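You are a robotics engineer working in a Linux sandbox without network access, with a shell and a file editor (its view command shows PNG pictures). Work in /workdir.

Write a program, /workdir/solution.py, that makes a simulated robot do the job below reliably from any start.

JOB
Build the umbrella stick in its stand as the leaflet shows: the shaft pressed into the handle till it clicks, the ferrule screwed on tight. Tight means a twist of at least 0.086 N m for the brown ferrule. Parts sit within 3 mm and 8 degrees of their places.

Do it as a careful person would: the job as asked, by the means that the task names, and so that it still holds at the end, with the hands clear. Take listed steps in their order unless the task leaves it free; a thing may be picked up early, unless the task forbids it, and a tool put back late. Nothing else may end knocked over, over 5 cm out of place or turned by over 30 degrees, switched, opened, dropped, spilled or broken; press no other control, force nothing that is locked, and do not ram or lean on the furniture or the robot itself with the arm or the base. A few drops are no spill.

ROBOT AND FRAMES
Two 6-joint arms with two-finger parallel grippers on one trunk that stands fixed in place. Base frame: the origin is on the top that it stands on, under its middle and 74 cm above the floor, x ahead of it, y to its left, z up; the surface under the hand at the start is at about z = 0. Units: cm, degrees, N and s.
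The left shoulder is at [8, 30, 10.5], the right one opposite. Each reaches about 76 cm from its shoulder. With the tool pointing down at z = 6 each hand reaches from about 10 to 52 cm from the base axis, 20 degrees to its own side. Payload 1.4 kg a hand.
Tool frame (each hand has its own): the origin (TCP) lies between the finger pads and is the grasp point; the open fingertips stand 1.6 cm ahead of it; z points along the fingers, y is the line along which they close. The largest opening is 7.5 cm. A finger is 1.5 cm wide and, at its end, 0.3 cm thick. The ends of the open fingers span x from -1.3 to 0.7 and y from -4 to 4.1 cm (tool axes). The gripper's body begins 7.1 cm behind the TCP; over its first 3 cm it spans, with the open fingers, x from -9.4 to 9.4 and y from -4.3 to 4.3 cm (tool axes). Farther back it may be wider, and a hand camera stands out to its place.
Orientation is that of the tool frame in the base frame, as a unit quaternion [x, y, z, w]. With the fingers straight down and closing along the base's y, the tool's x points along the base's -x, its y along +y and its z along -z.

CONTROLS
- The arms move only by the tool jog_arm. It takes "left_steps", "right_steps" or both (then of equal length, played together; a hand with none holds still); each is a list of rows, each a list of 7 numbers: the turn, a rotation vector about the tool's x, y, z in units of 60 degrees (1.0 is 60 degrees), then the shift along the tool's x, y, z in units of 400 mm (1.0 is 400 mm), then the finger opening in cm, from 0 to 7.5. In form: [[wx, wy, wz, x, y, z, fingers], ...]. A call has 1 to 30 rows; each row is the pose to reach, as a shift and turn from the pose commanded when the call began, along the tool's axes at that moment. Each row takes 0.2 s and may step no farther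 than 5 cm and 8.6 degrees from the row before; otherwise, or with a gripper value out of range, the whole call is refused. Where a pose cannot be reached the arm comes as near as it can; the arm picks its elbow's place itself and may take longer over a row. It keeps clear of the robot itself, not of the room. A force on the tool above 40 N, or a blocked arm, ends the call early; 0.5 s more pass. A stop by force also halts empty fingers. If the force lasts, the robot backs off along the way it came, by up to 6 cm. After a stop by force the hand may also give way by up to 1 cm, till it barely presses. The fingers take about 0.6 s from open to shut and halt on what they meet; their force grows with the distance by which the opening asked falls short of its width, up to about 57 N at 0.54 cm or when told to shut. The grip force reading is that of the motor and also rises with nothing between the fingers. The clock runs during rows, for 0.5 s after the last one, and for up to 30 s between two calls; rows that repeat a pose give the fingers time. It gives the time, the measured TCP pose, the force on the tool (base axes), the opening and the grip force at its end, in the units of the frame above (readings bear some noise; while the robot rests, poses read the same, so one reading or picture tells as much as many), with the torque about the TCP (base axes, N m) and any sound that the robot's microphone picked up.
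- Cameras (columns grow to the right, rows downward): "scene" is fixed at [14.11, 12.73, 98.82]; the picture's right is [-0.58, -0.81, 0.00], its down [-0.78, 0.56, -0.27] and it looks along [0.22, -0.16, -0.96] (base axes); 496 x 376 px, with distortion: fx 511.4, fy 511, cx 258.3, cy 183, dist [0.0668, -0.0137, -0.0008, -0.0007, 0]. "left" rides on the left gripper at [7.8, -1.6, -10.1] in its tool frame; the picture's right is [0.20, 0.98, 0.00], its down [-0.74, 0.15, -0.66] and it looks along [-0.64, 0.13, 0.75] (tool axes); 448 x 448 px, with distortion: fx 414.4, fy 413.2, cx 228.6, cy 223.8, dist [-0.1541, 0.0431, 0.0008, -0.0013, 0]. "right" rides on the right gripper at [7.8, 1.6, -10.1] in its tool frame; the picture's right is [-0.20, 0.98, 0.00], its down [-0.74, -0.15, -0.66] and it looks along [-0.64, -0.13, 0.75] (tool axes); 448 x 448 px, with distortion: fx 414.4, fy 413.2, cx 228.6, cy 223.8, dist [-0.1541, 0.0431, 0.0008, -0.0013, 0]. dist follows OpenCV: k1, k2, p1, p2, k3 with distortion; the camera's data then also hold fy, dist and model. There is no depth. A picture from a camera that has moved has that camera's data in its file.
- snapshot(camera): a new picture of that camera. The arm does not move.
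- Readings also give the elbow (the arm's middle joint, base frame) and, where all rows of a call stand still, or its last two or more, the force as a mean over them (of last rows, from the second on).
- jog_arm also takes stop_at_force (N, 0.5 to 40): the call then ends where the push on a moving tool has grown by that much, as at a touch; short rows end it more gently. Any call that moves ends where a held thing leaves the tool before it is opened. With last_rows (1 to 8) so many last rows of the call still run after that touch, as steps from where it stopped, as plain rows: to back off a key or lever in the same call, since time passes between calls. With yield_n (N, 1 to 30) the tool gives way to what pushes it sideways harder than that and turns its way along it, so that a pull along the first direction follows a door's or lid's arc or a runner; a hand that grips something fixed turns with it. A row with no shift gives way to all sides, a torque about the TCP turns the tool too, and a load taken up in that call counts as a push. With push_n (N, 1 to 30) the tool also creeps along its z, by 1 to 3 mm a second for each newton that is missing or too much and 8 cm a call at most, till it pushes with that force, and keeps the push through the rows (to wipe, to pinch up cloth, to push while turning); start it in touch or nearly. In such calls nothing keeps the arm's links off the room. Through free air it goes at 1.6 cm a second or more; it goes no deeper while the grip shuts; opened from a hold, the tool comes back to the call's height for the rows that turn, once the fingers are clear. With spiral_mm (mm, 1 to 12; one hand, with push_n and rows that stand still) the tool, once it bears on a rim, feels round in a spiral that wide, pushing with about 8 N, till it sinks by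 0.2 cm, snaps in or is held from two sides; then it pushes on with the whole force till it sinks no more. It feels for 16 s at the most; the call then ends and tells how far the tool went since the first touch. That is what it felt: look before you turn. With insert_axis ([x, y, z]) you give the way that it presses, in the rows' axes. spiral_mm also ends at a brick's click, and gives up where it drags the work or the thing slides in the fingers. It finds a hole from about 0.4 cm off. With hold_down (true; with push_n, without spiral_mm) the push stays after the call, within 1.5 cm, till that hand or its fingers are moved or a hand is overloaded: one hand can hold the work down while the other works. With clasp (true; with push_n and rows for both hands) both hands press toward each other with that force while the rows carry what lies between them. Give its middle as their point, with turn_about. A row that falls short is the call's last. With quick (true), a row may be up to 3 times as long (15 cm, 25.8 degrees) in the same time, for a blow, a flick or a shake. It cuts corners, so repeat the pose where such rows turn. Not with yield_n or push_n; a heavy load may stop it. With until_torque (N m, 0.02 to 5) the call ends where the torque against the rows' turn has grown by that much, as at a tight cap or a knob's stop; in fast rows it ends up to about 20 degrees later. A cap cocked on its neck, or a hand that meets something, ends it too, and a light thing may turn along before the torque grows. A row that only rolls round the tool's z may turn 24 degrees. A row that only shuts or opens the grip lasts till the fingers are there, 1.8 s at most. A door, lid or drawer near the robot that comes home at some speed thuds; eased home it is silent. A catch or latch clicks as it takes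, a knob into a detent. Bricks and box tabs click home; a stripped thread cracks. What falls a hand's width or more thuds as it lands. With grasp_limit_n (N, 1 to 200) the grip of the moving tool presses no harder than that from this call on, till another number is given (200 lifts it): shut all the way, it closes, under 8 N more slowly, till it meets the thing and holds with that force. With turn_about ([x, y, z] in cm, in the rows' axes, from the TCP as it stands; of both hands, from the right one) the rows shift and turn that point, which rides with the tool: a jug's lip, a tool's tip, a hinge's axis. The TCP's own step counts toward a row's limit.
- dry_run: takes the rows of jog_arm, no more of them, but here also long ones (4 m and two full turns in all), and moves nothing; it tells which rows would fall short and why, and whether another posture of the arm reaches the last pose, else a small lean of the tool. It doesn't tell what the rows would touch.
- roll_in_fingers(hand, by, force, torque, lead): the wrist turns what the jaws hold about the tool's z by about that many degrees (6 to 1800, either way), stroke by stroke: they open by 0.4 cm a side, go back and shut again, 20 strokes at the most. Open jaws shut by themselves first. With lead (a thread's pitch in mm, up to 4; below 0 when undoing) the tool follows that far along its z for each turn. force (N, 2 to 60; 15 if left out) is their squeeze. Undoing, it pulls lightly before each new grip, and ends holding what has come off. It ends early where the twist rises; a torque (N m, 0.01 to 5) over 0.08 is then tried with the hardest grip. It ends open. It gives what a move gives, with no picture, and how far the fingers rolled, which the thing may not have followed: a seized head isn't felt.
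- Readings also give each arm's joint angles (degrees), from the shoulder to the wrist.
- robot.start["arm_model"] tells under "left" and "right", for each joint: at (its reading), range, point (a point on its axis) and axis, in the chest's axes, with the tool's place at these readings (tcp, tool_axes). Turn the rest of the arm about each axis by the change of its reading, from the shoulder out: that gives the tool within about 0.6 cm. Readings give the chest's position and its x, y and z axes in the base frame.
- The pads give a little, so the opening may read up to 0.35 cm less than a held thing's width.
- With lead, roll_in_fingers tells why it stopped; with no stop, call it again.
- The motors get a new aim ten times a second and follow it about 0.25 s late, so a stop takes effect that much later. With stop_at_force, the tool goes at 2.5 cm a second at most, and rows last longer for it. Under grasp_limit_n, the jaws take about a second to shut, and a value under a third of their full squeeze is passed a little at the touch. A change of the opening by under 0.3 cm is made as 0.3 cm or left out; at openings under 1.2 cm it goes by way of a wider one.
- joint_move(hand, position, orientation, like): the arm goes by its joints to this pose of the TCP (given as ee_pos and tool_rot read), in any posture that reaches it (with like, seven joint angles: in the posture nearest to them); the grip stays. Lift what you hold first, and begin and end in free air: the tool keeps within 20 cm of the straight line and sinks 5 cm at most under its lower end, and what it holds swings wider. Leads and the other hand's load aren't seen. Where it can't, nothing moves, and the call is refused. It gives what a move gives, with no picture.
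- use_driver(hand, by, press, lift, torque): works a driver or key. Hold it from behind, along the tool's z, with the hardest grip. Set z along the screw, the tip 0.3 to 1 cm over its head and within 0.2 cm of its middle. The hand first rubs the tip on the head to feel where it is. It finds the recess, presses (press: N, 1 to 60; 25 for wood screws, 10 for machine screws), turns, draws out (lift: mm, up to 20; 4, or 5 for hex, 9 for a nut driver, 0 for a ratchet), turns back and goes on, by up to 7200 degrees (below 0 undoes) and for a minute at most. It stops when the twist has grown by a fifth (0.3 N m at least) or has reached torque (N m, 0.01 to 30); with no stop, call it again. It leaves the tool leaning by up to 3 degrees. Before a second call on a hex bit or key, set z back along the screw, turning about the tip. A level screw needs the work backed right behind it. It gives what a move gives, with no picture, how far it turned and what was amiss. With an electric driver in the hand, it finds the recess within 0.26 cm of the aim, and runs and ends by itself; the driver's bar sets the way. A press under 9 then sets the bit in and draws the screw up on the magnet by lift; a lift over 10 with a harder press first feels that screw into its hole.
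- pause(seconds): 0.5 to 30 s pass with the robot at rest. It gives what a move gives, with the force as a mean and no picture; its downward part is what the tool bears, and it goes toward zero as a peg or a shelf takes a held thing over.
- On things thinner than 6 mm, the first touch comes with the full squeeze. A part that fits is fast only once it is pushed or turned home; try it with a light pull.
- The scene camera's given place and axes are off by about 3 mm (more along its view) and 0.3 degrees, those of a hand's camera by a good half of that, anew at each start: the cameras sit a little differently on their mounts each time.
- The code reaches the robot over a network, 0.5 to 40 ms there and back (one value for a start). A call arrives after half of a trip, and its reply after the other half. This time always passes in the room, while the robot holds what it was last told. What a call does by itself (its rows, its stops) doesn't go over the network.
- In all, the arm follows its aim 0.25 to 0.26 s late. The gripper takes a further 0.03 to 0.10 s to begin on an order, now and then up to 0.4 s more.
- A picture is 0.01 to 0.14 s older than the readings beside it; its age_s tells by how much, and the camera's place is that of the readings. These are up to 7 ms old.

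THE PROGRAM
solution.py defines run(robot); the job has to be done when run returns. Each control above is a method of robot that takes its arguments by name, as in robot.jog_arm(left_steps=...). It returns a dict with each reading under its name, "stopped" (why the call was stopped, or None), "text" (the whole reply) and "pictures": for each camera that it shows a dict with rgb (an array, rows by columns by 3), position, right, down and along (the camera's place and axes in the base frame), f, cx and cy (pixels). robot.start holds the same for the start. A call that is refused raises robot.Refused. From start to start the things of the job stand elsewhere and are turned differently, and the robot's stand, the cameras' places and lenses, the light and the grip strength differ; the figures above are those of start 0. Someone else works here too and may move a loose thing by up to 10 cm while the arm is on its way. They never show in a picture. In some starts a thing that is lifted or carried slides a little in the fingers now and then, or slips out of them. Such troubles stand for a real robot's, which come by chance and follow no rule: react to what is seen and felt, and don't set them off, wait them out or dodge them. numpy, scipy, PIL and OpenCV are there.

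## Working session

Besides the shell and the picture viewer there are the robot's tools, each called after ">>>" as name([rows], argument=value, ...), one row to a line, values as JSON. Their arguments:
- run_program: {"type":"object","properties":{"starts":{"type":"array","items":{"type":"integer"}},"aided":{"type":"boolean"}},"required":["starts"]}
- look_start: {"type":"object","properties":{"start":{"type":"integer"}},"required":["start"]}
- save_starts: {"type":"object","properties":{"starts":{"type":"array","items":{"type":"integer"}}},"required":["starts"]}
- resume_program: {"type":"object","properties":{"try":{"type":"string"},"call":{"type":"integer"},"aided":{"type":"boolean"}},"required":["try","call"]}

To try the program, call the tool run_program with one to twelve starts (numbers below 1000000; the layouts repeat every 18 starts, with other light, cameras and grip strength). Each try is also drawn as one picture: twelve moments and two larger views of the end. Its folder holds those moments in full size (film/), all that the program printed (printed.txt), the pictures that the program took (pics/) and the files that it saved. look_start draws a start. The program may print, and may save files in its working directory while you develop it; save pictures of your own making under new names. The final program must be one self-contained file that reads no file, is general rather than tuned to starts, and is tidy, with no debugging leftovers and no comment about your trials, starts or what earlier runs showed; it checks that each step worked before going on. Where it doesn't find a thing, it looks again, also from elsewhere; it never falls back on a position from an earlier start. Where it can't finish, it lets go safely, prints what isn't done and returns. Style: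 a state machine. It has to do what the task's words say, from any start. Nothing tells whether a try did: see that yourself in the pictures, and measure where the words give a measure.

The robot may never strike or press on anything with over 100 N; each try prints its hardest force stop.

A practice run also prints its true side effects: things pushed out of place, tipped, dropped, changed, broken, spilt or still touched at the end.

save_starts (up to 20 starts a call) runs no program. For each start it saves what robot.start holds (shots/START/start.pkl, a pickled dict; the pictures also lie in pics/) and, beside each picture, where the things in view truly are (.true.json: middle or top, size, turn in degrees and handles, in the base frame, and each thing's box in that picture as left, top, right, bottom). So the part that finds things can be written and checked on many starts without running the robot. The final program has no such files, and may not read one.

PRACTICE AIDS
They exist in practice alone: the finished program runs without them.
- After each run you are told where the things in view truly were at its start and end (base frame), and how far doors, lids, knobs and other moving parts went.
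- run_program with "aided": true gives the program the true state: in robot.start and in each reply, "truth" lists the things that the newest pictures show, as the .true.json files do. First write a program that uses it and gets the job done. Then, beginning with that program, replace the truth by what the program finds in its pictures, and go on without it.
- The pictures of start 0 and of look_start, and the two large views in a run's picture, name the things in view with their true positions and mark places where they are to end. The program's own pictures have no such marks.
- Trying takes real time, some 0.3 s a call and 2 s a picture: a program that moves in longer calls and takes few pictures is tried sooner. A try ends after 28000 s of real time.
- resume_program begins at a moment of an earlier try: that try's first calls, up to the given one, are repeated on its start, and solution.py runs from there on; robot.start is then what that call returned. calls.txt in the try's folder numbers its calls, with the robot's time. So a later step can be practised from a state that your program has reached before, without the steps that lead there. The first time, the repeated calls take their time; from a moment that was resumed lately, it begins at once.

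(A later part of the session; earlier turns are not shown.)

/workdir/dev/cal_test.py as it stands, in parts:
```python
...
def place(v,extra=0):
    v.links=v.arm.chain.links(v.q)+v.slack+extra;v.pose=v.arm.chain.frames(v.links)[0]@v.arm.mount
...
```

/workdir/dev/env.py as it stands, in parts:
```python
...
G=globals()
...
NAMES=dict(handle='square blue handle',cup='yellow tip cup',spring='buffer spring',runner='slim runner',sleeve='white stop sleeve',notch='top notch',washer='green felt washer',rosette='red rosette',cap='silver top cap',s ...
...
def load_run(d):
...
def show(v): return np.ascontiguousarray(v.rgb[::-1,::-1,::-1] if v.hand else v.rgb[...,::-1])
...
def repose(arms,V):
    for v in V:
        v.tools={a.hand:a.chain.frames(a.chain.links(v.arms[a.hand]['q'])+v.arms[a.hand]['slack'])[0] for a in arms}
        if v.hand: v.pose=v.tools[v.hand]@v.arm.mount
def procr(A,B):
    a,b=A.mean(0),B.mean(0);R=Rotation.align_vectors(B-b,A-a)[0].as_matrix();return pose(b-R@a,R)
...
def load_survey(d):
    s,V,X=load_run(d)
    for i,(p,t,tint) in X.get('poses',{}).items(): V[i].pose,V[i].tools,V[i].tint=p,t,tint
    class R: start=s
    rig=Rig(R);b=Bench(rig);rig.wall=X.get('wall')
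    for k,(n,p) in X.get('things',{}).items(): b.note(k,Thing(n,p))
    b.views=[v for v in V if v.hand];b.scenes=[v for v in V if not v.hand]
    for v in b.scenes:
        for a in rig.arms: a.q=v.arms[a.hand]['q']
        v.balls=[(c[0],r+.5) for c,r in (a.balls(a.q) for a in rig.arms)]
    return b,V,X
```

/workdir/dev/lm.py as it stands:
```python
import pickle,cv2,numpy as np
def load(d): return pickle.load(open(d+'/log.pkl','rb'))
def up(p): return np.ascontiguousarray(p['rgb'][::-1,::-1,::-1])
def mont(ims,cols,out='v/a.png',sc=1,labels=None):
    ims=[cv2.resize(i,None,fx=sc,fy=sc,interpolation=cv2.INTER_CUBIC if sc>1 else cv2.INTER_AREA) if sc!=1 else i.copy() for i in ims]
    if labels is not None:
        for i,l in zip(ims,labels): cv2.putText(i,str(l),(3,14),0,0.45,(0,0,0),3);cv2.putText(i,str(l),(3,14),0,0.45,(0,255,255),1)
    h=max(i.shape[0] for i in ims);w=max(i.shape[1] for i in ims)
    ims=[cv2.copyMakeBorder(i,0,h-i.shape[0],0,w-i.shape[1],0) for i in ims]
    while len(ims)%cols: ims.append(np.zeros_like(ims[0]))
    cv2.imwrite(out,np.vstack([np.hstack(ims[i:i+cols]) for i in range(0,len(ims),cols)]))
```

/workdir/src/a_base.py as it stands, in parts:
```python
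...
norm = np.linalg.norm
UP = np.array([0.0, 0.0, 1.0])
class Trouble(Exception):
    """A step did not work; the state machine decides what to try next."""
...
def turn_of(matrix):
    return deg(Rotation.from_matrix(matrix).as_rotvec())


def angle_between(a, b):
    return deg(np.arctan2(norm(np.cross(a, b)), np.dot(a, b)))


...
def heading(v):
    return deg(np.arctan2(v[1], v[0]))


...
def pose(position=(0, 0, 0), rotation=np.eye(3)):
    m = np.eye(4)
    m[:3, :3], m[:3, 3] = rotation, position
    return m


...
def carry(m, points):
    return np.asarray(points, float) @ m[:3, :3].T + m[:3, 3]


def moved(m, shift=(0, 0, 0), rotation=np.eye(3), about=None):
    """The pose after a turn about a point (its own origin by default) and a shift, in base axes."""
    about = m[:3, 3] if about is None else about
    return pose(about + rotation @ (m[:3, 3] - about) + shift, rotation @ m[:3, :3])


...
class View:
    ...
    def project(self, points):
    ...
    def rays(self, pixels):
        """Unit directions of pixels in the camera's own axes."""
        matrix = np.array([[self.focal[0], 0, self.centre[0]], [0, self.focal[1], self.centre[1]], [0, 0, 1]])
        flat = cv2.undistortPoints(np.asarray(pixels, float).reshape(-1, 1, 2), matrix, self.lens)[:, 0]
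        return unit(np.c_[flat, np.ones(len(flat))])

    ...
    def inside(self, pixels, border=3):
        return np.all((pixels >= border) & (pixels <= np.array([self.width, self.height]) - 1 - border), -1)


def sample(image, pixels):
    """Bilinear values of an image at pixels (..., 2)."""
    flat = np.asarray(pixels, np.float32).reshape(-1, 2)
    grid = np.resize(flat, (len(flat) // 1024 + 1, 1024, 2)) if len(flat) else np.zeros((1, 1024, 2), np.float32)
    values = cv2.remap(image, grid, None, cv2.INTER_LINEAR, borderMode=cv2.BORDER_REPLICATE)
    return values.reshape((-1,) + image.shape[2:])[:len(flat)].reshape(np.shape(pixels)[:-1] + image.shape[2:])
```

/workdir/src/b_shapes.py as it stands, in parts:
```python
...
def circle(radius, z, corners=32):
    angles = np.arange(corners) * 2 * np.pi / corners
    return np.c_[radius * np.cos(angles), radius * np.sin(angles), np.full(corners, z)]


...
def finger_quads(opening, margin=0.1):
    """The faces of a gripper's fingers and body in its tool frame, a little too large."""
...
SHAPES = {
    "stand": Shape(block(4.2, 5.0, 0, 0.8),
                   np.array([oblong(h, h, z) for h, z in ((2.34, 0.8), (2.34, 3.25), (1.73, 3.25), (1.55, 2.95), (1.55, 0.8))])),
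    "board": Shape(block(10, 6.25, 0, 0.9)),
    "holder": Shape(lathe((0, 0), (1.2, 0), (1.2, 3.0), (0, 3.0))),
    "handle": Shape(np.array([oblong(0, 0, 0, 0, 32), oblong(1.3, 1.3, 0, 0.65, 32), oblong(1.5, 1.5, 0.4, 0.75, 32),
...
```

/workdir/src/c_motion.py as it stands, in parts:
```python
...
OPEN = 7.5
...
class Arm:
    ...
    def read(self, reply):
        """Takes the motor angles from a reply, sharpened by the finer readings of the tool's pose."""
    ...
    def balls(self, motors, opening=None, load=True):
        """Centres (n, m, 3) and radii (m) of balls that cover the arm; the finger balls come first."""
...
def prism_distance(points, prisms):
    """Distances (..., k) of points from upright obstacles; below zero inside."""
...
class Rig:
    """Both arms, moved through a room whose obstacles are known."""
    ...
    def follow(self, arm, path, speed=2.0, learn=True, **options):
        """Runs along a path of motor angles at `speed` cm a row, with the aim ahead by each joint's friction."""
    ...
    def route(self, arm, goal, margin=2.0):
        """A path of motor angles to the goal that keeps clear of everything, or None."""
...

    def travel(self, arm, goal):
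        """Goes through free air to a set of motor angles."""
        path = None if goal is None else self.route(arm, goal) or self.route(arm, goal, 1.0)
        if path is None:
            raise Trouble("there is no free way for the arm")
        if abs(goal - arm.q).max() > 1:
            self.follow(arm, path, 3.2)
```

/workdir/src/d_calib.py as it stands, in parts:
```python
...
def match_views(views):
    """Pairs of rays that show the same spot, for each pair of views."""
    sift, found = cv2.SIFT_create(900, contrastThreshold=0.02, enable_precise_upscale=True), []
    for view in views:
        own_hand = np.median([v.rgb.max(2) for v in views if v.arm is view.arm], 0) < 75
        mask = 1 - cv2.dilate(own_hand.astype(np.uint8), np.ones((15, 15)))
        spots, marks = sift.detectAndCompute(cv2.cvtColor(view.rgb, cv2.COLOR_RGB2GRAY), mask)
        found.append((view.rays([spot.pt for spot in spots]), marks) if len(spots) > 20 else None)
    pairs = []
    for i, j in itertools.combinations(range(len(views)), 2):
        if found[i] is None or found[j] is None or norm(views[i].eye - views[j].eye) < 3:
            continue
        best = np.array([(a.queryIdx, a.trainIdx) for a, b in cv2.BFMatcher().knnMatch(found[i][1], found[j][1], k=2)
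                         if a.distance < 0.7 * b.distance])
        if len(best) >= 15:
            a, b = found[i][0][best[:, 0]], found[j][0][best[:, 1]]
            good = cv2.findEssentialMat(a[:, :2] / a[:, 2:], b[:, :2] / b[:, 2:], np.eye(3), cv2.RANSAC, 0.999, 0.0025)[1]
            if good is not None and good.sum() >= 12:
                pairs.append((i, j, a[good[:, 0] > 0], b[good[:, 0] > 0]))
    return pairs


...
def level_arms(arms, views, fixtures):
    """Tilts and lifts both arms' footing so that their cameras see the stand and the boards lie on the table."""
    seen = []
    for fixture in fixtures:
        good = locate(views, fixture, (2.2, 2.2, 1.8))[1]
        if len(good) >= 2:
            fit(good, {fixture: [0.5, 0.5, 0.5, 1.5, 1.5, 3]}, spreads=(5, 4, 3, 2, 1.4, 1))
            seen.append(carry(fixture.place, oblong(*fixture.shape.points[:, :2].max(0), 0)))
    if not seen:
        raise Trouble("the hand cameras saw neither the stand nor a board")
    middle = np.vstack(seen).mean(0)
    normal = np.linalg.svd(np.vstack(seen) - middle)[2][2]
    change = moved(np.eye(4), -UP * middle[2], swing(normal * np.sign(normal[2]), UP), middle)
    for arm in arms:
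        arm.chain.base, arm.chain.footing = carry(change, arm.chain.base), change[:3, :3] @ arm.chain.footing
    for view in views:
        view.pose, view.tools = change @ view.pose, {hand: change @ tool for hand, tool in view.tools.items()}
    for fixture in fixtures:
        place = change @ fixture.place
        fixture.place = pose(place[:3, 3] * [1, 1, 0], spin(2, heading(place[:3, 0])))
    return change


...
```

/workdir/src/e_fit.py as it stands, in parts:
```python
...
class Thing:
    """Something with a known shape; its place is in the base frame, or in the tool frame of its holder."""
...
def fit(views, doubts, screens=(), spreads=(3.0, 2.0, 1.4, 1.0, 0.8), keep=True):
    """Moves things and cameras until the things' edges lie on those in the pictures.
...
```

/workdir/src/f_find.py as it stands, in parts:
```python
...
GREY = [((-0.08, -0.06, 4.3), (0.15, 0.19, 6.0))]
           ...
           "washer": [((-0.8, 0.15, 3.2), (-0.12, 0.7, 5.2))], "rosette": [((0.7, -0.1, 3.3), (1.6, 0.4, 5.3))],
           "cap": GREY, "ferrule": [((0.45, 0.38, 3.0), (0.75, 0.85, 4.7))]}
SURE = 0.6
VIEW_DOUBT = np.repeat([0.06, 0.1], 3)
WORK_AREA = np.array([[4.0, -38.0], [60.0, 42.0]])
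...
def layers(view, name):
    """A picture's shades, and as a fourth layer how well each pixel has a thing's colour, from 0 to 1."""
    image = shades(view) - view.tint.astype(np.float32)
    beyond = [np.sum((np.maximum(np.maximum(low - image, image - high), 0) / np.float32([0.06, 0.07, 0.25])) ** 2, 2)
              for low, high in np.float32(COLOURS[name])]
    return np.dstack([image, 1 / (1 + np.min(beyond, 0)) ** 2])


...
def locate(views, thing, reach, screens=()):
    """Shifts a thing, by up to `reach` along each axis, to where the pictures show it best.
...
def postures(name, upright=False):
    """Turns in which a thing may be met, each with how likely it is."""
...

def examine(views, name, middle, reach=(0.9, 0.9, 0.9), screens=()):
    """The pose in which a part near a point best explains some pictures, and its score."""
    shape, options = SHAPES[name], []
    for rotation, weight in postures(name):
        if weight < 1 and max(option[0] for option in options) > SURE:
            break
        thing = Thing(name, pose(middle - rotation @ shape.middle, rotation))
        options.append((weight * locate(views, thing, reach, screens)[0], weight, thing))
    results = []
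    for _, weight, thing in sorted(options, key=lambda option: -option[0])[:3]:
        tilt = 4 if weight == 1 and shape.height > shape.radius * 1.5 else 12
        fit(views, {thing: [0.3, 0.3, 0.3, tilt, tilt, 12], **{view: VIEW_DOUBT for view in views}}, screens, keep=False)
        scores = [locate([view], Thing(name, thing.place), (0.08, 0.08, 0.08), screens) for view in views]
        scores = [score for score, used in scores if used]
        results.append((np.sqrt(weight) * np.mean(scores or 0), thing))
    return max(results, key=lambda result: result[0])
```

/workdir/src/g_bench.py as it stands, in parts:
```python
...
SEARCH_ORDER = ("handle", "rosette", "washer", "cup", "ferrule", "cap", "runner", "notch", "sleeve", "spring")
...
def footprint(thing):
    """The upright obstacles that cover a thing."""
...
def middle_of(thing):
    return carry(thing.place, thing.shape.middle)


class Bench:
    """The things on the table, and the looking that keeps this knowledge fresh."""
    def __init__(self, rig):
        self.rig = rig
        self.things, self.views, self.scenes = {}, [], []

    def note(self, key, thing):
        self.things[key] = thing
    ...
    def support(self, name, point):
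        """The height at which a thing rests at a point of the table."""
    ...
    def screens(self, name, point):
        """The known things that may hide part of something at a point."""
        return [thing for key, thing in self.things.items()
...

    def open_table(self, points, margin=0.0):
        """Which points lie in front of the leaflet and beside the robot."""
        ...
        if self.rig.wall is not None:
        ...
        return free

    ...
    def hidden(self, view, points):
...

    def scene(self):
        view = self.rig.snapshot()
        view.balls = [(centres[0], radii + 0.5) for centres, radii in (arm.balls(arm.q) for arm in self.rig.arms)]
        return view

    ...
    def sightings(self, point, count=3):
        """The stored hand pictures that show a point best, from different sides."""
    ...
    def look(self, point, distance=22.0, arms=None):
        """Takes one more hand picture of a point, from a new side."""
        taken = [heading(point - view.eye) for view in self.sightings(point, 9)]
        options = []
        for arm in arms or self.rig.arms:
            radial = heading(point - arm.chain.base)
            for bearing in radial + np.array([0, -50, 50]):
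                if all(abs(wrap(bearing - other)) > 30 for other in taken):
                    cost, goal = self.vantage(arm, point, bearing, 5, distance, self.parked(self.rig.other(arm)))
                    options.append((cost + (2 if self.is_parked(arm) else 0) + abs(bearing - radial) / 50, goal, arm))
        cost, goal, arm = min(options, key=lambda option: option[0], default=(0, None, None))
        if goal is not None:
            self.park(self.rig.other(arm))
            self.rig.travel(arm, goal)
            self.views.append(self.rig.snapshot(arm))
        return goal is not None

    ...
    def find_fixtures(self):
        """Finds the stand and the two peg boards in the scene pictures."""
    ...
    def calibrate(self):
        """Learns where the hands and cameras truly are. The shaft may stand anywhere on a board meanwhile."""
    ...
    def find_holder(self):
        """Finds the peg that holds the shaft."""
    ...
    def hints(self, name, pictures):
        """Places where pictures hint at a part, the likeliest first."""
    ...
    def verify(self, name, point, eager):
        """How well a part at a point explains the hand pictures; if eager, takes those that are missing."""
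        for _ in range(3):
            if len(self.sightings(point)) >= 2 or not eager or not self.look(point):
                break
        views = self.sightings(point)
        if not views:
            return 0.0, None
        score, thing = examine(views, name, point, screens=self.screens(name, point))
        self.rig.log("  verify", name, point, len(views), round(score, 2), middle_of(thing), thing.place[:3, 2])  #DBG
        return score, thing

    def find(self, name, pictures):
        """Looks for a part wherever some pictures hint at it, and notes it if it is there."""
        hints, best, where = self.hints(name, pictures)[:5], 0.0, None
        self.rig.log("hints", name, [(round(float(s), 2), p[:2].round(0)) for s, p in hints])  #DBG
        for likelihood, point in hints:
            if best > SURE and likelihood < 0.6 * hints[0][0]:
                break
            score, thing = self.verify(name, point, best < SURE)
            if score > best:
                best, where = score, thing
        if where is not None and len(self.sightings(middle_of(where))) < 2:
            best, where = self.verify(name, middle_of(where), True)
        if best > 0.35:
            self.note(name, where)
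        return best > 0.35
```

```bash
cd /workdir && python3 - <<'E'
s=open('src/d_calib.py').read()
a=s.index("    sift, found =");b=s.index("    pairs = []")
s=s[:a]+'''    sift, found = cv2.SIFT_create(900, contrastThreshold=0.02, enable_precise_upscale=True), []
    for view in views:
        mask = np.full((view.height, view.width), 255, np.uint8)
        for quad in view.project(carry(view.tools[view.arm.hand], finger_quads(OPEN, 0.5)[:40])):
            cv2.fillConvexPoly(mask, quad.astype(np.int32), 0)
        mask[-view.height // 6:] = 0
        spots, marks = sift.detectAndCompute(cv2.cvtColor(view.rgb, cv2.COLOR_RGB2GRAY), mask)
        found.append((view.rays([spot.pt for spot in spots]), marks) if len(spots) > 20 else None)
'''+s[b:]
s=s.replace('''                         if a.distance < 0.7 * b.distance])''','''                         if a.distance < 0.7 * b.distance
                         and norm(found[i][0][a.queryIdx] - found[j][0][a.trainIdx]) > 0.01])''')
a=s.index("    seen = []");b=s.index("        if len(good) >= 2:")
s=s[:a]+'''    seen, shift = [], np.zeros(3)
    for fixture in fixtures:
        expected, fixture.place = fixture.place[:3, 3], moved(fixture.place, shift)
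        locate(views, fixture, (3.5, 3.5, 1.5) if not seen else (2, 2, 1.5))
        good = locate(views, fixture, (0.6, 0.6, 0.6))[1]
        shift = shift if seen else fixture.place[:3, 3] - expected
'''+s[b:]
open('src/d_calib.py','w').write(s)

s=open('src/g_bench.py').read()
s=s.replace('''        view.balls = [(centres[0], radii + 0.5) for centres, radii in (arm.balls(arm.q) for arm in self.rig.arms)]
        return view''','''        view.balls = [self.covering(arm) for arm in self.rig.arms]
        return view

    def covering(self, arm):
        centres, radii = arm.balls(arm.q)
        return np.vstack([centres[0], arm.chain.base + np.outer([-8, -3, 3], UP)]), np.r_[radii + 0.5, 4.5, 5, 6]''')
s=s.replace('''        taken = [heading(point - view.eye) for view in self.sightings(point, 9)]
''','''        taken = [heading(point - view.eye) for view in self.views
                 if view in self.sightings(point, 9) or norm(view.project(point) - view.centre) < 150 > 4 * norm(view.eye - point)]
''')
open('src/g_bench.py','w').write(s)
s=open('src/c_motion.py').read()
a=s.index("    def travel(")
s=s[:a]+'''    def travel(self, arm, goal):
        """Goes through free air to a set of motor angles; if the robot refuses one way, takes a wider one."""
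        for margin in (2.0, 3.5, 5.0):
            path = None if goal is None else self.route(arm, goal, margin) or self.route(arm, goal, 1.0)
            if path is None:
                break
            try:
                return self.follow(arm, path, 3.2) if abs(goal - arm.q).max() > 1 else None
            except Trouble as trouble:
                self.log("TRAVEL", trouble, np.array(path))  #DBG
                if "reach" not in str(trouble):
                    raise
        raise Trouble("there is no free way for the arm")
'''
open('src/c_motion.py','w').write(s)
s=open('dev/env.py').read()
s=s.replace("v.balls=[(c[0],r+.5) for c,r in (a.balls(a.q) for a in rig.arms)]","v.balls=[b.covering(a) for a in rig.arms]")
s+='''
def resurvey(d):
    """offline: calibration and finding on the stored pictures"""
    s,V,X=load_run(d)
    class R: start=s
    rig=Rig(R);b=Bench(rig);A={a.hand:a for a in rig.arms};b.scenes=[v for v in V if not v.hand and v.tag=='']
    for v in b.scenes:
        v.pose=v.given
        for a in rig.arms: a.q=v.arms[a.hand]['q']
        v.balls=[b.covering(a) for a in rig.arms]
    H=[v for v in V if v.hand and v.tag in('cal','look')]
    for v in H: v.arm=A[v.hand]
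    b.find_fixtures();b.views=[v for v in H if v.tag=='cal'];b.park=lambda *a:None;b.vantage=lambda *a,**k:(0,None);b.look=lambda *a,**k:False
    G['calibration_tour']=lambda *a:[];b.calibrate();later=[v for v in H if v.tag!='cal'];repose(rig.arms,later)
    for v in later: v.tint=rig.tints[v.hand]
    b.views+=later;return b,V,X
def report(b,T):
    N=[n for n in NAMES if n in b.things and NAMES[n] in T];P=np.array([T[NAMES[n]]['centre'] for n in N]);Q=np.array([middle_of(b.things[n]) for n in N]);g=norm(P-Q,axis=1)<3.5
    M=procr(Q[g],P[g]);print('RESULT frame',turn_of(M[:3,:3]),*['%s %s %d/%d'%(n[:4],(10*(carry(M,q)-p)).round().astype(int),angle_between(b.things[n].place[:3,2],UP),T[NAMES[n]]['tilt']) for n,p,q in zip(N,P,Q)],'MISSING',[n for n in NAMES if n not in b.things])
'''
open('dev/env.py','w').write(s)
E
cat > /tmp/a.py <<'E'
exec(open('/workdir/dev/env.py').read())
for d in sys.argv[1:]:
    t0=time.time();b,V,X=resurvey(d);t1=time.time();b.find_holder()
    for n in SEARCH_ORDER: b.find(n,b.scenes)
    report(b,X['T']);print('times',t1-t0,time.time()-t1)
import resource;print(resource.getrusage(0).ru_maxrss/1000)
E
python3 /tmp/a.py 011_start14 011_start7 011_start13 > /tmp/o.txt; grep -E "RESULT|times|calib|verify (runner|notch)" /tmp/o.txt | cut -c1-330; tail -n1 /tmp/o.txt
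```

```text
calibrated 22 6070 [array([-0.2 ,  0.33, -0.55,  1.25,  0.41,  0.37]), array([ 0.75,  0.05, -0.18, -0.76,  0.16, -4.25])] [-0.24 -0.81  0.  ] [array([34.61,  4.75]), array([ 36.43, -13.14]), array([32.51, 24.54])]
  verify runner [29.33  9.5   2.2 ] 1 0.38 [29.25  8.48  1.58] [ 0.28  0.92 -0.26]
  verify runner [17.65  2.64  2.2 ] 2 0.66 [17.82  2.75  2.11] [0. 0. 1.]
  verify notch [29.71  9.83  0.98] 1 0.66 [30.07 10.    0.62] [-0.6   0.37  0.7 ]
RESULT frame [ 0.35 -0.44 -0.67] hand [ 1  0 -1] 0/0 cup [-1 -1  2] 0/0 spri [2 0 1] 2/0 runn [ 0  2 -2] 0/0 slee [1 0 0] 0/0 notc [ 2  2 -4] 45/50 wash [-1  0  0] 0/0 rose [-1  0  1] 0/0 cap [-1  0  1] 1/0 shaf [-1  0  1] 0/0 ferr [ 0 -1  1] 0/0 MISSING []
times 8.805052042007446 12.26749563217163
calibrated 22 8193 [array([ 1.78,  0.14, -0.5 , -4.4 , -1.4 ,  0.51]), array([-2.09,  0.72, -0.46,  2.58,  1.79,  2.26])] [-0.61 -0.64  0.  ] [array([35.48,  3.21]), array([ 26.71, -12.11]), array([35.13, 20.95])]
  verify runner [ 48.78 -21.06   2.2 ] 2 0.52 [ 48.67 -21.37   2.02] [0.01 0.01 1.  ]
  verify runner [29.27  6.23  2.2 ] 3 0.27 [29.19  5.42  1.65] [ 0.76  0.59 -0.29]
  verify runner [34.59 12.48  1.13] 3 0.15 [34.86 12.93  1.55] [ 0.94 -0.32  0.09]
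  verify notch [30.28  6.09  0.98] 3 0.54 [30.61  6.43  0.57] [-0.14  0.    0.99]
  verify notch [34.49 12.92  0.98] 3 0.44 [35.48 13.01  0.4 ] [ 0.05 -0.54  0.84]
  verify notch [37.18 12.55  0.98] 3 0.0 [36.66 13.03  1.08] [-0.51  0.5   0.7 ]
RESULT frame [ 0.15 -0.47  2.65] hand [ 1  1 -1] 88/90 cup [0 1 1] 0/0 spri [0 0 1] 0/0 runn [ 0 -2 -1] 1/0 slee [-1  0  2] 1/0 notc [ 0  0 -2] 8/13 wash [-1  0  1] 0/0 rose [-2  0  0] 1/0 cap [2 1 0] 1/0 shaf [0 0 1] 0/0 ferr [ 1 -1  0] 0/0 MISSING []
times 8.793668746948242 12.199223518371582
calibrated 22 9028 [array([ 0.46,  0.3 , -0.54, -1.9 ,  0.86,  2.28]), array([-1.07,  0.29, -0.38, -0.56, -1.39,  0.42])] [-0.08 -1.12  0.  ] [array([30.37, -0.61]), array([30.52, 14.38]), array([ 32.24, -16.04])]
  verify runner [22.43 -5.76  2.2 ] 1 0.36 [23.67 -4.89  2.28] [0.59 0.75 0.31]
  verify runner [37.79 23.33  2.2 ] 2 0.2 [37.16 23.4   2.37] [ 0.57  0.81 -0.11]
  verify runner [28.58 26.73  2.2 ] 2 0.14 [28.68 26.96  2.21] [ 0.   -0.12  0.99]
  verify runner [23.67 -4.89  2.28] 1 0.46 [23.69 -4.61  2.46] [-0.91 -0.41 -0.05]
  verify notch [38.45 23.84  0.98] 2 0.72 [38.82 23.9   0.55] [0.04 0.02 1.  ]
RESULT frame [ 0.45 -1.84  0.75] hand [ 0  0 -2] 0/0 cup [ 0 -1 -1] 0/0 spri [ 3  0 -1] 0/0 runn [-3 10 10] 92/83 slee [0 0 0] 1/0 notc [ 0 -1  1] 2/0 wash [ 0 -1  0] 1/0 rose [ 0 -2 -3] 2/0 cap [ 2 -2 -5] 1/0 shaf [-3 -2  1] 0/0 ferr [ 1 -2 -1] 0/0 MISSING []
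times 9.969685077667236 11.02336573600769
313.42
```

```bash
cd /workdir && python3 - <<'E'
s=open('src/f_find.py').read()
a=s.index("def examine")
s=s[:a]+'''def examine(views, name, point, support, screens=()):
    """The pose in which a part that rests near a point best explains some pictures, and its score."""
    shape, options = SHAPES[name], []
    for rotation, weight in postures(name):
        if weight < 1 and max(option[0] for option in options) > SURE + 0.1:
            break
        rise = -((shape.points - shape.middle) @ rotation[2]).min()
        thing = Thing(name, pose([*point[:2], support(name, point) + rise + 0.1] - rotation @ shape.middle, rotation))
        options.append((weight * locate(views, thing, (1.4, 1.4, 0.35), screens)[0], weight, thing))
    results = []
    for _, weight, thing in sorted(options, key=lambda option: -option[0])[:4]:
        tilt = 4 if weight == 1 and shape.height > shape.radius * 1.5 else 12
        found = fit(views, {thing: [0.3, 0.3, 0.15, tilt, tilt, 12], **{view: VIEW_DOUBT for view in views}}, screens, keep=False)
        scores = [locate([view], Thing(name, thing.place), (0.08, 0.08, 0.08), screens) for view in views]
        score = np.mean([score for score, used in scores if used] or 0)
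        results.append((np.sqrt(weight) * score * (0.3 + np.mean([share for share, _ in found.values()])), score, thing))
    return max(results, key=lambda result: result[0])[1:]
'''
open('src/f_find.py','w').write(s)
s=open('src/g_bench.py').read()
s=s.replace("examine(views, name, point, screens=self.screens(name, point))","examine(views, name, point, self.support, self.screens(name, point))")
s=s.replace("self.hints(name, pictures)[:5], 0.0, None","self.hints(name, pictures)[:7], 0.0, None")
s=s.replace("            if best > SURE and likelihood < 0.6 * hints[0][0]:\n                break\n","            if likelihood < 0.9 * best * hints[0][0]:\n                break\n")
s+='''
    def find_clutter(self):
        """Notes whatever else the scene pictures show on the table as low obstacles."""
        (x0, y0), (x1, y1) = WORK_AREA
        grid = np.mgrid[x0:x1:1.5, y0:y1:1.5, 1:2].reshape(3, -1).T
        known = [p for thing in self.things.values() for p in footprint(thing)]
        grid = grid[self.open_table(grid, 1.0) & (prism_distance(grid * [1, 1, 0], known).min(1) > 1.5)]
        taken = np.zeros(len(grid), bool)
        for view in self.scenes:
            pixels, mask = view.project(grid), np.ones((view.height, view.width), np.uint8)
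            for thing in self.things.values():
                cv2.fillConvexPoly(mask, cv2.convexHull(view.project(carry(thing.place, thing.shape.points)).astype(np.int32)), 0)
            wood = sample(cv2.blur(layers(view, "table")[..., 3], (3, 3)), pixels)
            taken |= (wood < 0.35) & (sample(cv2.erode(mask, np.ones((7, 7))), pixels) > 0) & view.inside(pixels) & ~self.hidden(view, grid)
        self.clutter = grid[taken]
'''
s=s.replace("        self.things, self.views, self.scenes = {}, [], []\n","        self.things, self.views, self.scenes = {}, [], []\n        self.clutter = np.zeros((0, 3))\n")
open('src/g_bench.py','w').write(s)
s=open('src/f_find.py').read()
s=s.replace('''           "cap": GREY, "ferrule"''','''           "table": [((0.22, 0.2, 3.6), (0.42, 0.44, 4.85))], "cap": GREY, "ferrule"''')
open('src/f_find.py','w').write(s)
E
cat > /tmp/a.py <<'E'
exec(open('/workdir/dev/env.py').read())
ims=[]
for d in sys.argv[1:]:
    t0=time.time();b,V,X=resurvey(d);t1=time.time();b.find_holder()
    for n in SEARCH_ORDER: b.find(n,b.scenes)
    report(b,X['T']);print('times',t1-t0,time.time()-t1)
    b.find_clutter();im=show(b.scenes[0]).copy()
    for p in b.scenes[0].project(b.clutter): cv2.circle(im,tuple(p.astype(int)),2,(255,0,255),-1)
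    ims.append(im)
mont(ims,3,sc=1.2)
E
python3 /tmp/a.py 011_start14 011_start7 011_start13 011_start0 011_start8 011_start11 > /tmp/o.txt; grep -E "RESULT|times|verify (runner|notch)" /tmp/o.txt | cut -c1-330
```

```text
  verify runner [29.33  9.5   2.2 ] 1 0.37 [29.46  8.61  1.26] [ 0.29  0.91 -0.29]
  verify runner [17.65  2.64  2.2 ] 2 0.67 [17.82  2.74  2.1 ] [-0.  0.  1.]
  verify notch [29.71  9.83  0.98] 1 0.68 [29.61  9.97  1.18] [ 0.04 -0.79  0.61]
  verify notch [29.61  9.97  1.18] 1 0.69 [29.88  9.88  0.96] [-0.61  0.4   0.69]
RESULT frame [ 0.28 -0.36 -0.7 ] hand [ 1  0 -1] 0/0 cup [-1 -1  1] 0/0 spri [1 0 1] 3/0 runn [ 1  2 -2] 0/0 slee [0 0 0] 0/0 notc [ 0  1 -1] 46/50 wash [-1  0  0] 0/0 rose [-1  0  1] 1/0 cap [0 0 0] 0/0 shaf [-1  0  1] 0/0 ferr [ 0 -1  0] 0/0 MISSING []
times 8.181159257888794 12.90005111694336
  verify runner [ 48.78 -21.06   2.2 ] 2 0.55 [ 48.63 -21.35   2.13] [0.01 0.01 1.  ]
  verify notch [ 50.36 -21.83   0.65] 2 0.01 [ 49.71 -22.9    1.03] [-0.48  0.49  0.73]
  verify notch [30.28  6.09  0.98] 3 0.54 [30.59  6.42  0.61] [-0.15  0.    0.99]
RESULT frame [ 0.2  -0.39  2.67] hand [ 1  1 -1] 90/90 cup [0 1 0] 0/0 spri [0 0 1] 0/0 runn [ 0 -2 -1] 1/0 slee [0 0 1] 1/0 notc [ 0  0 -2] 8/13 wash [0 0 1] 0/0 rose [-2  0  0] 0/0 cap [2 1 0] 1/0 shaf [0 0 1] 0/0 ferr [ 0 -1  0] 0/0 MISSING []
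times 8.567358016967773 11.31045937538147
  verify runner [22.43 -5.76  2.2 ] 1 0.58 [23.87 -5.43  1.34] [-0.9  -0.43 -0.04]
  verify runner [37.79 23.33  2.2 ] 2 0.33 [38.95 24.75  1.32] [-0.58 -0.81 -0.04]
  verify notch [38.45 23.84  0.98] 2 0.71 [38.8  23.9   0.57] [0.04 0.02 1.  ]
RESULT frame [ 0.23 -0.58  0.65] hand [ 1  0 -1] 0/0 cup [-1  0  0] 0/0 spri [ 2  1 -1] 0/0 runn [-1  3  2] 92/83 slee [-1  0  0] 1/0 notc [0 0 0] 2/0 wash [0 0 0] 1/0 rose [ 0 -1  0] 2/0 cap [ 1 -1 -1] 1/0 shaf [-1 -1  1] 0/0 ferr [ 0 -1  0] 0/0 MISSING []
times 10.050891876220703 12.327707290649414
  verify runner [ 11.49 -34.08   2.2 ] 1 0.35 [ 10.38 -33.17   1.05] [-0.07 -1.    0.02]
  verify runner [36.46 19.85  3.1 ] 2 0.25 [35.81 19.32  1.81] [ 0.83  0.52 -0.22]
  verify runner [ 10.38 -33.17   1.05] 1 0.35 [  9.22 -34.38   1.48] [0.75 0.64 0.18]
  verify notch [ 11.42 -35.55   0.65] 1 0.62 [ 10.29 -36.1    0.9 ] [-0.02 -0.29  0.96]
  verify notch [36.83 20.02  1.88] 2 0.72 [37.06 20.03  1.54] [-0.02 -0.1   1.  ]
RESULT frame [ 0.21 -0.28 -1.55] hand [ 2  1 -1] 0/0 cup [-1  0  1] 0/0 runn [-103 -358  -10] 79/0 notc [1 0 0] 5/0 wash [0 0 0] 0/0 rose [0 0 0] 1/0 cap [0 0 0] 4/0 shaf [-1  1  0] 0/0 ferr [ 0 -1  1] 0/0 MISSING ['spring', 'sleeve']
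times 8.967371463775635 12.242277383804321
  verify runner [46.55 20.47  2.2 ] 3 0.68 [46.57 20.49  2.19] [ 0. -0.  1.]
  verify runner [44.4   6.45  2.2 ] 2 0.32 [44.37  6.83  0.92] [ 0.95  0.27 -0.16]
  verify notch [45.57  7.19  0.98] 2 0.77 [45.99  7.33  0.61] [0.05 0.01 1.  ]
  verify notch [48.1  21.67  0.98] 2 0.12 [47.19 20.34  0.77] [-0.37  0.7   0.61]
RESULT frame [ 0.08 -0.45 -0.52] hand [ 2 -2 -1] 0/0 cup [0 1 2] 0/0 runn [0 0 1] 0/0 slee [-69  25  -4] 90/0 notc [1 1 0] 2/0 wash [0 0 0] 0/0 rose [-2  0  0] 3/0 cap [ 0  0 -1] 3/0 shaf [-2  0  0] 0/0 ferr [ 1  0 -1] 0/0 MISSING ['spring']
times 11.123546361923218 13.138249158859253
  verify runner [30.13 -4.08  3.  ] 3 0.69 [30.47 -4.08  2.73] [-0.    0.01  1.  ]
  verify notch [33.03  6.81  0.65] 3 0.75 [33.12  6.82  0.63] [0.04 0.01 1.  ]
RESULT frame [0.11 0.43 0.87] hand [-1  4 -1] 0/0 spri [ 0 -1  1] 1/0 runn [ 2 -1 -2] 0/0 slee [ 1  0 -1] 1/0 notc [1 0 0] 2/0 wash [-1 -1  0] 0/0 rose [ 0 -2  2] 0/0 cap [0 0 1] 1/0 shaf [-1  0  0] 0/0 ferr [-1  0  0] 0/0 MISSING ['cup']
times 7.816483020782471 9.238266944885254
```

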